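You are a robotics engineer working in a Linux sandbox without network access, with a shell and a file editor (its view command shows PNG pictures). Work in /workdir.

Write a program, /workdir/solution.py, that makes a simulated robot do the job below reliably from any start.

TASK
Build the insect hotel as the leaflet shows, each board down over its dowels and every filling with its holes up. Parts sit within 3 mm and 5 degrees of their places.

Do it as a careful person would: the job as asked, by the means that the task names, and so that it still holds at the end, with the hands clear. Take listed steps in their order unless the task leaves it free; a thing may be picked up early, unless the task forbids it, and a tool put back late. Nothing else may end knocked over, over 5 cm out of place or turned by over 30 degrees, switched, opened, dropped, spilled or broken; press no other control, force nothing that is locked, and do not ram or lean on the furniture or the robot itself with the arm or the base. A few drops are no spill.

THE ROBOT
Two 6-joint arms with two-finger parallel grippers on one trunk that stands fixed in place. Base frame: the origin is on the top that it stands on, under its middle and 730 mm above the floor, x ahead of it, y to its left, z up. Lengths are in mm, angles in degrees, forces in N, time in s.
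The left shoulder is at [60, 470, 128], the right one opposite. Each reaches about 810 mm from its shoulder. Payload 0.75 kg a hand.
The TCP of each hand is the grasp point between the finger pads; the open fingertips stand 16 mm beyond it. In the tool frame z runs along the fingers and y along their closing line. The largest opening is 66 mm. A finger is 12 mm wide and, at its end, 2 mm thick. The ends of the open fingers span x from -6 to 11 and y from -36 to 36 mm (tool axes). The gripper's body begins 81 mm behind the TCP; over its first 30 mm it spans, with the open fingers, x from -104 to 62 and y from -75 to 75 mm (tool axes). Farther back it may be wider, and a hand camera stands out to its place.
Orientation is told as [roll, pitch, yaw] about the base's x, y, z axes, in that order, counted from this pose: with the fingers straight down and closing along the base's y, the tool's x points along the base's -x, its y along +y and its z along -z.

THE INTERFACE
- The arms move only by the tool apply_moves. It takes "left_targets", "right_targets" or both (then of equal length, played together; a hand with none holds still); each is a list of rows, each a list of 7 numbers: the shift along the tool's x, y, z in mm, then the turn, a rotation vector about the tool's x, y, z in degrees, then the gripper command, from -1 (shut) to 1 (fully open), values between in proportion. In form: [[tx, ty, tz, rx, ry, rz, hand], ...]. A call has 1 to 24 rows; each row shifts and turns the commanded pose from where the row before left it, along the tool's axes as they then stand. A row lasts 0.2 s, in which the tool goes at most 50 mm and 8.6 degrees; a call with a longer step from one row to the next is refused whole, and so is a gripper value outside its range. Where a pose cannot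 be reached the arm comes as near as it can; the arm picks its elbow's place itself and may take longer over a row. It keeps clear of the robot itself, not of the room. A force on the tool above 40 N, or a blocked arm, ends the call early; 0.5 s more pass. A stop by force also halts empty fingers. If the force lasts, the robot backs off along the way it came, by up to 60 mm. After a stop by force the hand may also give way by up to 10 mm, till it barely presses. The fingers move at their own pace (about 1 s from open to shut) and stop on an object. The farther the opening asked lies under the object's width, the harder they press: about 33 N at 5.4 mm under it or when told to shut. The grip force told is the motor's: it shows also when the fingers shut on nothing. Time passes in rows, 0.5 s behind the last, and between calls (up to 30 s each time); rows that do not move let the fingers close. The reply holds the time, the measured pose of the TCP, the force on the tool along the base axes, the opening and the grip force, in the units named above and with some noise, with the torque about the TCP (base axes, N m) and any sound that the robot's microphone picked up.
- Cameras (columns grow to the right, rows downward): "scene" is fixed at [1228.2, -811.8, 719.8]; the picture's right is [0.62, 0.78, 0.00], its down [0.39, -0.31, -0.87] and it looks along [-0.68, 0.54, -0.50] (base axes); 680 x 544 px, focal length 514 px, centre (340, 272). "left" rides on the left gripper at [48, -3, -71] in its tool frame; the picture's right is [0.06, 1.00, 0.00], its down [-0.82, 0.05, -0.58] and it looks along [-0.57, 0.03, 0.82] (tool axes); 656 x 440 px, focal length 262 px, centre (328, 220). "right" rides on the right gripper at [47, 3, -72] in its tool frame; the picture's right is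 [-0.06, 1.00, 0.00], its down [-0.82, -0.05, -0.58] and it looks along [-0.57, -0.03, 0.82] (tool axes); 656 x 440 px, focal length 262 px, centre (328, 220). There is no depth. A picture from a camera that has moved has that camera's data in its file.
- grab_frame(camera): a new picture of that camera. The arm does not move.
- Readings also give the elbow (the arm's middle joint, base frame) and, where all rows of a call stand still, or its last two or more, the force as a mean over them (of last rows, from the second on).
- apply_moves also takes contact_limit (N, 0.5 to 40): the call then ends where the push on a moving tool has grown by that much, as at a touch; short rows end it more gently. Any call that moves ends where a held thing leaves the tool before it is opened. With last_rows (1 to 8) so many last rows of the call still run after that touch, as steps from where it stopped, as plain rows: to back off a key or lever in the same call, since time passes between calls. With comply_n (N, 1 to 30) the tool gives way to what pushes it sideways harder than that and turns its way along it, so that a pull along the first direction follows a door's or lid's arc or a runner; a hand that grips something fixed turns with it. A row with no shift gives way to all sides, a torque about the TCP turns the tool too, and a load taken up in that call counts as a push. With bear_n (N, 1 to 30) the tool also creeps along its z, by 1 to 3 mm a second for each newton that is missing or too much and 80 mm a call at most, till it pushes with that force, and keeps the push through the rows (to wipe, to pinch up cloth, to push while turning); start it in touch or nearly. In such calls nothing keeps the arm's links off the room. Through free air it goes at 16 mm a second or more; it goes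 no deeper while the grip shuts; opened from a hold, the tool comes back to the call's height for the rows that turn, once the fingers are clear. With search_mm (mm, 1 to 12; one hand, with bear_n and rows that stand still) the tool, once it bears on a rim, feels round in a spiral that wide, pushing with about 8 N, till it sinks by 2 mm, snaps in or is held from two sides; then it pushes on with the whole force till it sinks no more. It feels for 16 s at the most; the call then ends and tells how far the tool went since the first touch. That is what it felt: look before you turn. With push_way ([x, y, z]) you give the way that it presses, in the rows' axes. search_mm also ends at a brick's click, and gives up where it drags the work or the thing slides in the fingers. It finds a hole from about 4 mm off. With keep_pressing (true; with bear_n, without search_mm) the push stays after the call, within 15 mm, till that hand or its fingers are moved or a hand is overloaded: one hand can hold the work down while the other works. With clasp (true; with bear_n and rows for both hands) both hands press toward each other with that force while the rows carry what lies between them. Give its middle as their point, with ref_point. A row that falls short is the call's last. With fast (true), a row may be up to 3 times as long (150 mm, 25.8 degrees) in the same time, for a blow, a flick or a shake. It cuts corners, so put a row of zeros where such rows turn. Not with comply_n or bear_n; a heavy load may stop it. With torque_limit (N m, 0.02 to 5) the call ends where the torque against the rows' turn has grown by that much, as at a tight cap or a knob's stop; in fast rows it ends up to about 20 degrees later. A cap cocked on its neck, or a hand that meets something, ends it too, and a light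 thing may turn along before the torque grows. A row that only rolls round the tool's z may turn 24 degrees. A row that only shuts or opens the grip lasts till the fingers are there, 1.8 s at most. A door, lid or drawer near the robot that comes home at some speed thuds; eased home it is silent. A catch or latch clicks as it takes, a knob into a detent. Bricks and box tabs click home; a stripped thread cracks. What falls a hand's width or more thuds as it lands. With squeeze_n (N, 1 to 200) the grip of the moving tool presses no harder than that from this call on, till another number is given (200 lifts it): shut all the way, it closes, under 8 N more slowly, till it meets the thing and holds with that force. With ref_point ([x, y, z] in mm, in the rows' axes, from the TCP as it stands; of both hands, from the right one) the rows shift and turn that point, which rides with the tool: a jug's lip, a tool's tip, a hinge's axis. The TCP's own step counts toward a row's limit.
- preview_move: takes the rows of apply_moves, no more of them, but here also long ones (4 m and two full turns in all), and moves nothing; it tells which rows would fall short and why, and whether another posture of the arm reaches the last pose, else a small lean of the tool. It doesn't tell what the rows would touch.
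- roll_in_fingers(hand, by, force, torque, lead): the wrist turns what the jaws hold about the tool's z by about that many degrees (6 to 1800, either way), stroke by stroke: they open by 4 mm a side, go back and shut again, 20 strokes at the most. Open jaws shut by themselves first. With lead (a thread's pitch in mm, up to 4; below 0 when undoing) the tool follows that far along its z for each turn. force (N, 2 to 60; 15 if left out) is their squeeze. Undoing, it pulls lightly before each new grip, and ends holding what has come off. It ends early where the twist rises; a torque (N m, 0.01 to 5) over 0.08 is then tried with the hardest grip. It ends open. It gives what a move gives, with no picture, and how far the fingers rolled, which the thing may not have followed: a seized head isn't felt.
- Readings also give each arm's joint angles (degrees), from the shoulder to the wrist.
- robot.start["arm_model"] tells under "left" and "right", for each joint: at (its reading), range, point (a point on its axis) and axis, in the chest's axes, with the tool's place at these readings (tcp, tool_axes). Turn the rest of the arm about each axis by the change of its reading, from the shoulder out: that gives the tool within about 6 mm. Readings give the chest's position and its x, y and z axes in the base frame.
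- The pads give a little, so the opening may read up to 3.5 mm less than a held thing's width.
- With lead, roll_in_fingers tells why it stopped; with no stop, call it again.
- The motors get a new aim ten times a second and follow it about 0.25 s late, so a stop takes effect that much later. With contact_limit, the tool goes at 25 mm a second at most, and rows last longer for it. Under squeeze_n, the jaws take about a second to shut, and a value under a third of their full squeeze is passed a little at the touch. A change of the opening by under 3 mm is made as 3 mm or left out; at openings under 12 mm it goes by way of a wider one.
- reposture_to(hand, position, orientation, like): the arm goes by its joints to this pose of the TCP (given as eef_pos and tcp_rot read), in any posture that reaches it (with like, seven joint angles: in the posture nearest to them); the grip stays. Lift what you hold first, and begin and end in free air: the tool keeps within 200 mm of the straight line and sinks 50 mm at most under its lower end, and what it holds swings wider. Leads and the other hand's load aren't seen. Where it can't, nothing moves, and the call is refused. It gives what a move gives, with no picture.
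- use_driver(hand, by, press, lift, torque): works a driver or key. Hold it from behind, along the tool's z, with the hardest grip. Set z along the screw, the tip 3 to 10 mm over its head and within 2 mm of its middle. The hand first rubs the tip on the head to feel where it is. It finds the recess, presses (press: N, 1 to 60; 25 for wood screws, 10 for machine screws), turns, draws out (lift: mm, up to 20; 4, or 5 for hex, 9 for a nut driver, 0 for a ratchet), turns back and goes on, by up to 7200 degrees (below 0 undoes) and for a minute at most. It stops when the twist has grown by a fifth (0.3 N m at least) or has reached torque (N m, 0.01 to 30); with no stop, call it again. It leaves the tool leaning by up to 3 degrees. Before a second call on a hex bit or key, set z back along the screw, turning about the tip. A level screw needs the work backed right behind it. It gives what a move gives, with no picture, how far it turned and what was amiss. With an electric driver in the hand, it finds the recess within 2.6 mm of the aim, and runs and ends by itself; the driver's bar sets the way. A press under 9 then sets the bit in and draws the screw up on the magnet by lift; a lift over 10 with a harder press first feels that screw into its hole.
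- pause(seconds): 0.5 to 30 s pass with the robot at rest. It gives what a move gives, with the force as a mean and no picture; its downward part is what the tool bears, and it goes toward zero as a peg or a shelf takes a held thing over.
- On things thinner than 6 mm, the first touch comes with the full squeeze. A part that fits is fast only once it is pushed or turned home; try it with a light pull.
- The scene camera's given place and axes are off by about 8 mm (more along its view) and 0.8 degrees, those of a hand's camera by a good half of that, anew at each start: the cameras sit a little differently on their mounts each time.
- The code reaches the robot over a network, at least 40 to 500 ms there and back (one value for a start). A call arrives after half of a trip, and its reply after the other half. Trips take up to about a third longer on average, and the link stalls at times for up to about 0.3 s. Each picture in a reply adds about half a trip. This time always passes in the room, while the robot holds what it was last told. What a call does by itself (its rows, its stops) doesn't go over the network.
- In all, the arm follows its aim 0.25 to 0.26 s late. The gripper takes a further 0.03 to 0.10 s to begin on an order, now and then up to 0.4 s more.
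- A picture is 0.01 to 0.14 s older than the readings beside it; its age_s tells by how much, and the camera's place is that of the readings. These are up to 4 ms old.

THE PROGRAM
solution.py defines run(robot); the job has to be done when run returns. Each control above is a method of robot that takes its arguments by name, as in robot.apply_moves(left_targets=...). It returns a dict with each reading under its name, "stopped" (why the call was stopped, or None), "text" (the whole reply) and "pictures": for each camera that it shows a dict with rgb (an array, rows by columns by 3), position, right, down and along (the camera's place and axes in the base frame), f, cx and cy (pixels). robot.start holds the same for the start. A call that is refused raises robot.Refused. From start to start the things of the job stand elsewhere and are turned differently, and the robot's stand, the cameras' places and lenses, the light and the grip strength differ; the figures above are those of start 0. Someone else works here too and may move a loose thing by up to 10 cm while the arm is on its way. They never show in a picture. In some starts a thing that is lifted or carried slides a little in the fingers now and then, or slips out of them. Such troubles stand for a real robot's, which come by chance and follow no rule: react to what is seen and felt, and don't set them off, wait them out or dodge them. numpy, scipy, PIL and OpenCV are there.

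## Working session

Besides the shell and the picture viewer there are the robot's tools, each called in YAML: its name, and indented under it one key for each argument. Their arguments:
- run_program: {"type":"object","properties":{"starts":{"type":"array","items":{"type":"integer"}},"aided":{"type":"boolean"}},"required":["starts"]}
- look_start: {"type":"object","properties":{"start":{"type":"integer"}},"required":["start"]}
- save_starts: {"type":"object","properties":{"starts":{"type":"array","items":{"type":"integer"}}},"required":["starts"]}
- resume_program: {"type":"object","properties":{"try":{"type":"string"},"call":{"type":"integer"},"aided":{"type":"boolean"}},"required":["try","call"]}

Start 0 reads:
clock: 0.0
left_eef_pos: [372.0, 191.8, 213.9]
left_tcp_rot: [0.4, 0.3, -0.1]
left_ft_force: [0.6, -0.3, 0.2]
left_moment: [-0.02, 0.0, 0.04]
left_opening: 66.0
left_finger_force: 0.1
left_joint angles: [41.8, 11.8, 0.0, 77.4, -0.1, 91.2, 41.7]
left_elbow: [149.2, 389.9, 409.9]
right_eef_pos: [336.6, -707.3, 234.6]
right_tcp_rot: [1.3, 1.8, 0.0]
right_ft_force: [0.1, -0.5, 0.0]
right_moment: [0.01, -0.03, 0.04]
right_opening: 66.0
right_finger_force: 0.0
right_joint angles: [-40.5, 2.5, 0.0, 85.8, -0.2, 94.0, -40.5]
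right_elbow: [115.0, -517.0, 425.0]
chest position: [0.1, 0.0, 128.0]
chest axes: [[1.0, -0.0002, 0.0], [0.0002, 1.0, 0.0], [0.0, 0.0, 1.0]]
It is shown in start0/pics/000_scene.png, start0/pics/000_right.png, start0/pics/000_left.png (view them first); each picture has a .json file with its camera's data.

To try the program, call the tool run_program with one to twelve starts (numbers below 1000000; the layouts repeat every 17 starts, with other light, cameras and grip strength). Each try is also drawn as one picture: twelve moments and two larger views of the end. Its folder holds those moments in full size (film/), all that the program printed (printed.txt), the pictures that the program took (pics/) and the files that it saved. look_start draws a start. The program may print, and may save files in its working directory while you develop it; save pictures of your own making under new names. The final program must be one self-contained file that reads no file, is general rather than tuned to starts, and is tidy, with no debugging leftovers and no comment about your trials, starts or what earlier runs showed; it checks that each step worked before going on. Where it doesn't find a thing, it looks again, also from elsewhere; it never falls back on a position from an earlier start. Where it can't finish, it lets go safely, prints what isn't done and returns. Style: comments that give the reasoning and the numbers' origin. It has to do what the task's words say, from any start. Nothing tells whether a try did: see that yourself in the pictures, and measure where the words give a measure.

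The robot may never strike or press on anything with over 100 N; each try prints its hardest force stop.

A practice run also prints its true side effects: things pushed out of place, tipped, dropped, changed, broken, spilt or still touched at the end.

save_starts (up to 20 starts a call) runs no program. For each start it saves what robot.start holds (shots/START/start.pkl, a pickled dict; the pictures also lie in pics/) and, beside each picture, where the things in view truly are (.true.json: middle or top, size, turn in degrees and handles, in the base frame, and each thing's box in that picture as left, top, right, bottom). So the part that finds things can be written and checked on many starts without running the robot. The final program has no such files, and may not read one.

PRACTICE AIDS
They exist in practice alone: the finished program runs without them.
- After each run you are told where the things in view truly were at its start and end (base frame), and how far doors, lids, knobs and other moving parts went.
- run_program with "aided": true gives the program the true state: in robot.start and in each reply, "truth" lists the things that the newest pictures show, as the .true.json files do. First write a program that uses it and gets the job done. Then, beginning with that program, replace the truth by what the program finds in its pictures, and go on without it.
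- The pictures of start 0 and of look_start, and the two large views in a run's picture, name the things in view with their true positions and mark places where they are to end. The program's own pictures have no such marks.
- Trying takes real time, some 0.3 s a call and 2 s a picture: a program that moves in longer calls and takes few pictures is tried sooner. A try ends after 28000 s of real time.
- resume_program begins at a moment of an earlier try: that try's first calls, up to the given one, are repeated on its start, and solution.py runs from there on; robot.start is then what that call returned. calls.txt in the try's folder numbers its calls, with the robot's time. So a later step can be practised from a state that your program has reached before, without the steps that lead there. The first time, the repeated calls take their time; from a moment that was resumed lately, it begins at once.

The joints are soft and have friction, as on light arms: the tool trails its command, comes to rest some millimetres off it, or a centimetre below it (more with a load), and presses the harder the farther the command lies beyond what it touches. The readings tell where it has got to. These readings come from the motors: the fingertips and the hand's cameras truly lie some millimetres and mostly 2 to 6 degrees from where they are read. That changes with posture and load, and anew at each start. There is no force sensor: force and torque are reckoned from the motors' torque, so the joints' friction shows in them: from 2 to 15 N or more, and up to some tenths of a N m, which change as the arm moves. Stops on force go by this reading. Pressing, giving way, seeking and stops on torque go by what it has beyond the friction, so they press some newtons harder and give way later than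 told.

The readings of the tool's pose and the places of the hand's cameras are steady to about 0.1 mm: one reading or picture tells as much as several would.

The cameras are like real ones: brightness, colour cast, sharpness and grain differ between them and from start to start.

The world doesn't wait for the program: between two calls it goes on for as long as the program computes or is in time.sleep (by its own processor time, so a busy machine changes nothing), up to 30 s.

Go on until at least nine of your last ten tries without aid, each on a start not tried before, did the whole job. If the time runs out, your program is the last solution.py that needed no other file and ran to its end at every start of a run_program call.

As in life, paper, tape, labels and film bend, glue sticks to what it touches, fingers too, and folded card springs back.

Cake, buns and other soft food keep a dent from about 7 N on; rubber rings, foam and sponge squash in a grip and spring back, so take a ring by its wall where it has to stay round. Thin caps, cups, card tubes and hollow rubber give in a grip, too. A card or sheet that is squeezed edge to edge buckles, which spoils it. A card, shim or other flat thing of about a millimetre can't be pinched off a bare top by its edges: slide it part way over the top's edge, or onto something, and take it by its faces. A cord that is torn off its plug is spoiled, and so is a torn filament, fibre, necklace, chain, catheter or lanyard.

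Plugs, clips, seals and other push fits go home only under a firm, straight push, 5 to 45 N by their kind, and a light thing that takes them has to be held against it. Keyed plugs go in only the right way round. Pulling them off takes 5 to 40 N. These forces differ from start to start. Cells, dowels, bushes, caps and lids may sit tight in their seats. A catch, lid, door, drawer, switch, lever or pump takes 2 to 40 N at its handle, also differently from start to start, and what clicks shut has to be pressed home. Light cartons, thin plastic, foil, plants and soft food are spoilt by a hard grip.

```bash
cd /workdir; ls -laR . | head -50; cat start0/pics/*.json; nproc; free -g; python3 -c "import numpy, scipy, cv2, PIL; print(numpy.__version__, scipy.__version__, cv2.__version__, PIL.__version__)"; python3 --version
```

```text
.:
total 16
drwxr-xr-x  4 agent agent 4096 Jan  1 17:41 .
drwxr-xr-x 22 root  root  4096 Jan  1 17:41 ..
drwxr-xr-x  2 agent agent 4096 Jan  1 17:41 pics
drwxr-xr-x  3 agent agent 4096 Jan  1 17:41 start0

./pics:
total 8
drwxr-xr-x 2 agent agent 4096 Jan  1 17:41 .
drwxr-xr-x 4 agent agent 4096 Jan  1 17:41 ..

./start0:
total 12
drwxr-xr-x 3 agent agent 4096 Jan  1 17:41 .
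drwxr-xr-x 4 agent agent 4096 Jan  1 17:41 ..
drwxr-xr-x 2 agent agent 4096 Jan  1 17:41 pics

./start0/pics:
total 1344
drwxr-xr-x 2 agent agent   4096 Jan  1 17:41 .
drwxr-xr-x 3 agent agent   4096 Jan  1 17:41 ..
-rw-r--r-- 1 agent agent    193 Jan  1  1970 000_left.json
-rw-r--r-- 1 agent agent 364618 Jan  1  1970 000_left.png
-rw-r--r-- 1 agent agent    196 Jan  1  1970 000_right.json
-rw-r--r-- 1 agent agent 388399 Jan  1  1970 000_right.png
-rw-r--r-- 1 agent agent    196 Jan  1  1970 000_scene.json
-rw-r--r-- 1 agent agent 595416 Jan  1  1970 000_scene.png
{"position": [325.4, 187.7, 285.2], "right": [-0.0581, 0.9982, 0.0067], "down": [0.819, 0.0439, 0.572], "along": [0.5707, 0.0388, -0.8202], "f": 261.7, "cx": 328.0, "cy": 220.0, "age_s": 0.099}{"position": [291.4, -705.6, 308.5], "right": [0.0616, 0.9979, 0.0207], "down": [0.8338, -0.0629, 0.5484], "along": [0.5485, -0.0165, -0.836], "f": 261.7, "cx": 328.0, "cy": 220.0, "age_s": 0.094}{"position": [1228.2, -811.8, 719.8], "right": [0.6219, 0.7831, 0.0], "down": [0.3925, -0.3117, -0.8653], "along": [-0.6776, 0.5381, -0.5012], "f": 514.4, "cx": 340.0, "cy": 272.0, "age_s": 0.122}2
               total        used        free      shared  buff/cache   available
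Mem:               3           0           3           0           0           3
Swap:              0           0           0
2.3.5 1.16.1 4.12.0 12.3.0
Python 3.13.15
```

View /workdir/start0/pics/000_scene.png

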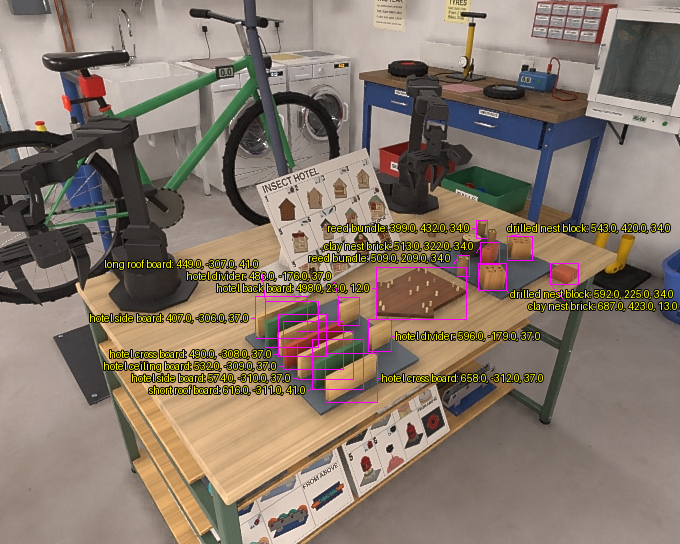

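View /workdir/start0/pics/000_right.png

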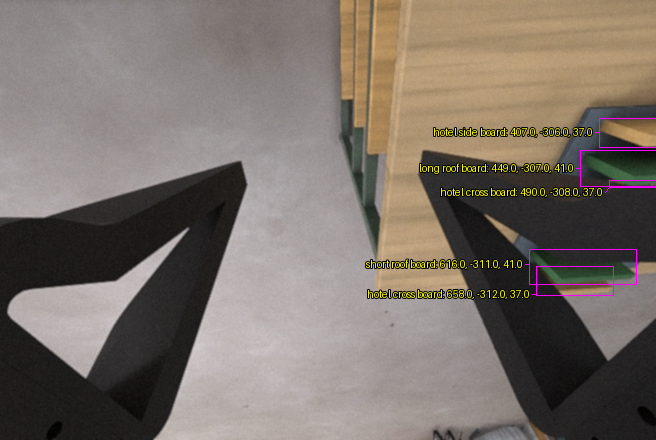

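View /workdir/start0/pics/000_left.png

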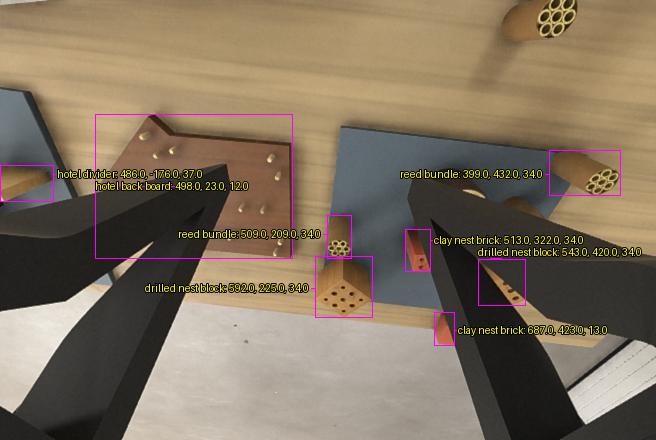

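save_starts:
  starts: [0,1,2,3,4,5,6,7,8,9,10,11,12,13,14,15,16]

```text
shots/0: start.pkl, pics/000_scene.true.json, pics/000_right.true.json, pics/000_left.true.json
shots/1: start.pkl, pics/000_scene.true.json, pics/000_right.true.json, pics/000_left.true.json
shots/2: start.pkl, pics/000_scene.true.json, pics/000_right.true.json, pics/000_left.true.json
shots/3: start.pkl, pics/000_scene.true.json, pics/000_right.true.json, pics/000_left.true.json
shots/4: start.pkl, pics/000_scene.true.json, pics/000_right.true.json, pics/000_left.true.json
start 5: the simulator could not run this start; take another
shots/6: start.pkl, pics/000_scene.true.json, pics/000_right.true.json, pics/000_left.true.json
shots/7: start.pkl, pics/000_scene.true.json, pics/000_right.true.json, pics/000_left.true.json
shots/8: start.pkl, pics/000_scene.true.json, pics/000_right.true.json, pics/000_left.true.json
shots/9: start.pkl, pics/000_scene.true.json, pics/000_right.true.json, pics/000_left.true.json
shots/10: start.pkl, pics/000_scene.true.json, pics/000_right.true.json, pics/000_left.true.json
shots/11: start.pkl, pics/000_scene.true.json, pics/000_right.true.json, pics/000_left.true.json
shots/12: start.pkl, pics/000_scene.true.json, pics/000_right.true.json, pics/000_left.true.json
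shots/13: start.pkl, pics/000_scene.true.json, pics/000_right.true.json, pics/000_left.true.json
shots/14: start.pkl, pics/000_scene.true.json, pics/000_right.true.json, pics/000_left.true.json
shots/15: start.pkl, pics/000_scene.true.json, pics/000_right.true.json, pics/000_left.true.json
shots/16: start.pkl, pics/000_scene.true.json, pics/000_right.true.json, pics/000_left.true.json
```

look_start:
  start: 1

```text
clock: 0.0
left_eef_pos: [341.1, 94.6, 212.0]
left_tcp_rot: [0.7, 0.5, -0.1]
left_ft_force: [-0.3, -1.2, -0.1]
left_moment: [-0.01, -0.03, -0.02]
left_opening: 66.1
left_finger_force: 0.0
left_joint angles: [53.2, 23.3, 0.0, 60.6, 0.0, 96.9, 53.0]
left_elbow: [164.1, 330.9, 379.9]
right_eef_pos: [228.0, -680.2, 304.4]
right_tcp_rot: [1.2, 1.1, -0.1]
right_ft_force: [0.2, -0.2, -0.2]
right_moment: [0.0, -0.01, -0.03]
right_opening: 66.1
right_finger_force: 0.1
right_joint angles: [-51.3, -14.3, 0.0, 90.7, -0.1, 105.3, -51.2]
right_elbow: [50.0, -457.0, 433.1]
chest position: [-0.2, -0.1, 127.9]
chest axes: [[1.0, -0.0002, 0.0], [0.0002, 1.0, 0.0], [0.0, 0.0, 1.0]]
pictures: runs/002_start1/pics/000_scene.png, runs/002_start1/pics/000_right.png, runs/002_start1/pics/000_left.png
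```

```bash
cd /workdir; cat shots/0/pics/000_scene.true.json; echo; python3 -c "
import pickle
d=pickle.load(open('shots/0/start.pkl','rb'))
for k,v in d.items():
    if k!='pictures': print(k,repr(v)[:3000])
print(d['pictures']['scene'].keys())
"
```

```text
{"time_s": 0.0, "things": [{"name": "hotel back board", "centre": [498.0, 23.0, 12.0], "size": [196.0, 246.0, 24.0], "yaw": -178.0, "tilt": 0, "foot_top_z": [0.0, 24.0], "box": [376, 267, 466, 319]}, {"name": "hotel side board", "centre": [574.0, -310.0, 37.0], "size": [131.0, 12.0, 55.0], "yaw": 88.0, "tilt": 0, "foot_top_z": [9.0, 64.0], "box": [297, 331, 353, 379]}, {"name": "hotel side board", "centre": [407.0, -306.0, 37.0], "size": [131.0, 12.0, 55.0], "yaw": 88.0, "tilt": 0, "foot_top_z": [9.0, 64.0], "box": [255, 296, 307, 338]}, {"name": "hotel cross board", "centre": [490.0, -308.0, 37.0], "size": [118.0, 12.0, 55.0], "yaw": 88.0, "tilt": 0, "foot_top_z": [9.0, 64.0], "box": [278, 314, 326, 356]}, {"name": "hotel cross board", "centre": [658.0, -312.0, 37.0], "size": [118.0, 12.0, 55.0], "yaw": 88.0, "tilt": 0, "foot_top_z": [9.0, 64.0], "box": [325, 353, 377, 402]}, {"name": "hotel divider", "centre": [596.0, -179.0, 37.0], "size": [52.0, 12.0, 55.0], "yaw": 88.0, "tilt": 0, "foot_top_z": [9.0, 64.0], "box": [368, 319, 391, 351]}, {"name": "hotel divider", "centre": [486.0, -176.0, 37.0], "size": [52.0, 12.0, 55.0], "yaw": 88.0, "tilt": 0, "foot_top_z": [9.0, 64.0], "box": [338, 297, 359, 325]}, {"name": "hotel ceiling board", "centre": [532.0, -309.0, 37.0], "size": [144.0, 12.0, 55.0], "yaw": 88.0, "tilt": 0, "foot_top_z": [9.0, 64.0], "box": [283, 321, 343, 369]}, {"name": "long roof board", "centre": [449.0, -307.0, 41.0], "size": [130.0, 12.0, 64.0], "yaw": 88.0, "tilt": 0, "foot_top_z": [9.0, 73.0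], "box": [265, 301, 318, 347]}, {"name": "short roof board", "centre": [616.0, -311.0, 41.0], "size": [117.0, 12.0, 64.0], "yaw": 88.0, "tilt": 0, "foot_top_z": [9.0, 73.0], "box": [312, 339, 363, 389]}, {"name": "drilled nest block", "centre": [592.0, 225.0, 34.0], "size": [53.0, 53.0, 50.0], "yaw": 143.0, "tilt": 0, "foot_top_z": [9.0, 59.0], "box": [478, 263, 506, 290]}, {"name": "drilled nest block", "centre": [543.0, 420.0, 34.0], "size": [53.0, 53.0, 50.0], "yaw": -45.0, "tilt": 0, "foot_top_z": [9.0, 59.0], "box": [507, 236, 532, 260]}, {"name": "clay nest brick", "centre": [513.0, 322.0, 34.0], "size": [53.0, 26.0, 50.0], "yaw": -79.0, "tilt": 0, "foot_top_z": [9.0, 59.0], "box": [480, 242, 499, 264]}, {"name": "clay nest brick", "centre": [687.0, 423.0, 13.0], "size": [53.0, 26.0, 50.0], "yaw": -86.0, "tilt": 90, "foot_top_z": [0.0, 26.0], "box": [550, 263, 578, 284]}, {"name": "reed bundle", "centre": [399.0, 432.0, 34.0], "size": [26.0, 26.0, 50.0], "yaw": 131.0, "tilt": 0, "foot_top_z": [9.0, 59.0], "box": [476, 220, 487, 238]}, {"name": "reed bundle", "centre": [509.0, 209.0, 34.0], "size": [26.0, 26.0, 50.0], "yaw": 33.0, "tilt": 0, "foot_top_z": [9.0, 59.0], "box": [457, 255, 469, 276]}]}
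stopped None
text 'clock: 0.0\nleft_eef_pos: [372.0, 191.8, 213.9]\nleft_tcp_rot: [0.4, 0.3, -0.1]\nleft_ft_force: [0.6, -0.3, 0.2]\nleft_moment: [-0.02, 0.0, 0.04]\nleft_opening: 66.0\nleft_finger_force: 0.1\nleft_joint angles: [41.8, 11.8, 0.0, 77.4, -0.1, 91.2, 41.7]\nleft_elbow: [149.2, 389.9, 409.9]\nright_eef_pos: [336.6, -707.3, 234.6]\nright_tcp_rot: [1.3, 1.8, 0.0]\nright_ft_force: [0.1, -0.5, 0.0]\nright_moment: [0.01, -0.03, 0.04]\nright_opening: 66.0\nright_finger_force: 0.0\nright_joint angles: [-40.5, 2.5, 0.0, 85.8, -0.2, 94.0, -40.5]\nright_elbow: [115.0, -517.0, 425.0]\nchest position: [0.1, 0.0, 128.0]\nchest axes: [[1.0, -0.0002, 0.0], [0.0002, 1.0, 0.0], [0.0, 0.0, 1.0]]'
clock 0.0
left_eef_pos [372.0, 191.8, 213.9]
left_tcp_rot [0.4, 0.3, -0.1]
left_ft_force [0.6, -0.3, 0.2]
left_moment [-0.02, 0.0, 0.04]
left_opening 66.0
left_finger_force 0.1
left_joint angles [41.8, 11.8, 0.0, 77.4, -0.1, 91.2, 41.7]
left_elbow [149.2, 389.9, 409.9]
right_eef_pos [336.6, -707.3, 234.6]
right_tcp_rot [1.3, 1.8, 0.0]
right_ft_force [0.1, -0.5, 0.0]
right_moment [0.01, -0.03, 0.04]
right_opening 66.0
right_finger_force 0.0
right_joint angles [-40.5, 2.5, 0.0, 85.8, -0.2, 94.0, -40.5]
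right_elbow [115.0, -517.0, 425.0]
chest position [0.1, 0.0, 128.0]
chest axes [[1.0, -0.0002, 0.0], [0.0002, 1.0, 0.0], [0.0, 0.0, 1.0]]
arm_model {'left': {'at': [41.76, 11.78, 0.0, 77.43, -0.07, 91.24, 41.68], 'range': [[-175.0, 175.0], [-104.0, 70.0], [0.0, 0.0], [2.0, 178.0], [-175.0, 175.0], [-105.0, 126.0], [-175.0, 175.0]], 'point': [[60.0, 470.0, -48.0], [60.0, 470.0, 0.0], [60.0, 470.0, 0.0], [149.2, 390.4, 281.6], [298.3, 257.2, 284.3], [372.9, 190.6, 285.7], [372.4, 191.2, 180.9]], 'axis': [[0.0, 0.0, -1.0], [0.6661, 0.7459, 0.0], [0.0, 0.0, 0.0], [0.6661, 0.7459, 0.0], [-0.7458, 0.666, -0.0137], [0.6661, 0.7459, 0.0012], [0.0052, -0.0062, 1.0]], 'slides': [False, False, False, False, False, False, False], 'tcp': [372.0, 191.8, 85.9], 'tool_axes': [[-1.0, 0.0007, 0.0044], [0.0008, 1.0, 0.0062], [-0.0044, 0.0062, -1.0]]}, 'right': {'at': [-40.49, 2.46, 0.0, 85.81, -0.21, 93.95, -40.54], 'range': [[-175.0, 175.0], [-104.0, 70.0], [0.0, 0.0], [2.0, 178.0], [-175.0, 175.0], [-105.0, 126.0], [-175.0, 175.0]], 'point': [[60.0, -470.0, -48.0], [60.0, -470.0, 0.0], [60.0, -470.0, 0.0], [115.0, -517.0, 297.2], [267.1, -646.8, 303.2], [343.1, -711.7, 306.2], [339.7, -709.4, 201.6]], 'axis': [[0.0, 0.0, 1.0], [0.6494, 0.7605, 0.0], [0.0, 0.0, 0.0], [0.6494, 0.7605, 0.0], [0.7601, -0.6491, 0.0301], [0.6494, 0.7604, -0.0036], [-0.0319, 0.0224, -0.9992]], 'slides': [False, False, False, False, False, False, False], 'tcp': [336.8, -707.2, 106.6], 'tool_axes': [[-0.9995, -0.0002, 0.0311], [0.0005, 0.9997, 0.0224], [-0.0311, 0.0224, -0.9993]]}}
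dict_keys(['position', 'right', 'down', 'along', 'f', 'cx', 'cy', 'age_s', 'rgb'])
```

View /workdir/runs/002_start1/pics/000_scene.png

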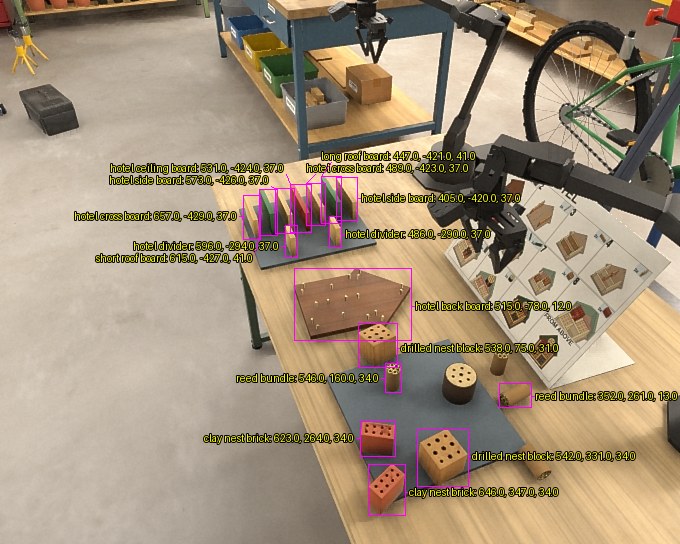

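```bash
cd /workdir; mkdir -p w; cat > w/mont.py <<'E'
import pickle,numpy as np,cv2,sys
from PIL import Image
S=[0,1,2,3,4,6,7,8,9,10,11,12,13,14,15,16]
for k in range(4):
    ims=[]
    for s in S[4*k:4*k+4]:
        d=pickle.load(open(f'shots/{s}/start.pkl','rb'))
        im=d['pictures']['scene']['rgb'].copy()
        print(s,im.shape,d['pictures']['scene']['position'],d['pictures']['scene']['f'],d['left_eef_pos'],d['right_eef_pos'],d['chest position'],d['arm_model']['left']['point'][1],d['pictures']['left']['f'],d['pictures']['left']['rgb'].shape)
        im=cv2.resize(im,(900,720),interpolation=cv2.INTER_CUBIC)
        cv2.putText(im,str(s),(10,30),0,1,(255,0,0),2)
        ims.append(im)
    Image.fromarray(np.vstack([np.hstack(ims[:2]),np.hstack(ims[2:])])).save(f'w/m{k}.png')
E
python3 w/mont.py
```

```text
0 (544, 680, 3) [1228.2 -811.8  719.8] 514.4 [372.0, 191.8, 213.9] [336.6, -707.3, 234.6] [0.1, 0.0, 128.0] [60.0, 470.0, 0.0] 261.7 (440, 656, 3)
1 (544, 680, 3) [865.  706.5 811.1] 541.0 [341.1, 94.6, 212.0] [228.0, -680.2, 304.4] [-0.2, -0.1, 127.9] [60.0, 470.0, 0.0] 261.7 (440, 656, 3)
2 (544, 680, 3) [1116.   182.2  767.3] 579.4 [375.4, 185.2, 213.8] [395.8, -470.5, 209.5] [-0.0, 0.1, 127.9] [60.0, 470.0, 0.0] 261.7 (440, 656, 3)
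3 (544, 680, 3) [ 877.7 -823.9  716.5] 603.7 [351.2, 47.6, 210.7] [314.0, -164.4, 280.3] [0.0, 0.1, 128.0] [60.0, 470.0, 0.0] 261.7 (440, 656, 3)
4 (544, 680, 3) [1351.1  -51.2 1094. ] 747.3 [306.9, 177.3, 270.7] [396.7, -470.8, 264.6] [-0.1, 0.1, 128.1] [60.0, 470.0, 0.0] 261.7 (440, 656, 3)
6 (544, 680, 3) [1071.9  705.5  708.8] 607.3 [335.5, 113.7, 211.5] [316.5, -729.8, 249.0] [-0.1, -0.0, 128.1] [60.0, 470.0, 0.0] 261.7 (440, 656, 3)
7 (544, 680, 3) [ 278.7 -569.6  962.3] 463.8 [372.3, 191.7, 212.3] [396.2, -471.2, 208.9] [0.1, -0.1, 128.2] [60.0, 470.0, 0.0] 261.7 (440, 656, 3)
8 (544, 680, 3) [1438.9  168.2 1100.5] 608.2 [340.5, 702.5, 225.1] [320.6, -150.4, 264.5] [-0.0, 0.0, 128.1] [60.0, 470.0, 0.0] 261.7 (440, 656, 3)
9 (544, 680, 3) [841.8 959.1 856.6] 543.1 [340.7, 704.4, 260.8] [320.8, -151.6, 240.7] [-0.0, -0.0, 128.0] [60.0, 470.0, 0.0] 261.7 (440, 656, 3)
10 (544, 680, 3) [ 1093.1 -1012.2   714.9] 492.6 [342.1, 92.9, 212.5] [308.9, -738.4, 267.7] [-0.1, -0.2, 127.8] [60.0, 470.0, 0.0] 261.7 (440, 656, 3)
11 (544, 680, 3) [1306.4  117.5 1233. ] 649.5 [343.1, 699.1, 201.5] [395.9, -470.5, 209.8] [-0.1, 0.0, 128.1] [60.0, 470.0, 0.0] 261.7 (440, 656, 3)
12 (544, 680, 3) [ 846.1 -768.6 1140.7] 747.3 [356.3, 680.1, 199.1] [292.6, -751.3, 238.4] [-0.0, 0.2, 128.0] [60.0, 470.0, 0.0] 261.7 (440, 656, 3)
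13 (544, 680, 3) [989.8 247.1 883.9] 517.3 [376.1, 184.1, 211.7] [395.4, -470.2, 207.0] [-0.1, 0.0, 128.0] [60.0, 470.0, 0.0] 261.7 (440, 656, 3)
14 (544, 680, 3) [ 657.4 -665.5  791.5] 534.8 [322.7, 147.5, 285.8] [277.8, -83.6, 253.9] [0.1, 0.0, 127.9] [60.0, 470.0, 0.0] 261.7 (440, 656, 3)
15 (544, 680, 3) [ 855.2 -692.4 1093.8] 685.5 [330.0, 129.8, 242.2] [317.0, -727.0, 199.7] [0.2, 0.1, 128.2] [60.0, 470.0, 0.0] 261.7 (440, 656, 3)
16 (544, 680, 3) [1126.9  823.1  856. ] 747.3 [357.5, 679.1, 199.1] [230.3, -677.2, 286.6] [0.2, 0.2, 127.8] [60.0, 470.0, 0.0] 261.7 (440, 656, 3)
```

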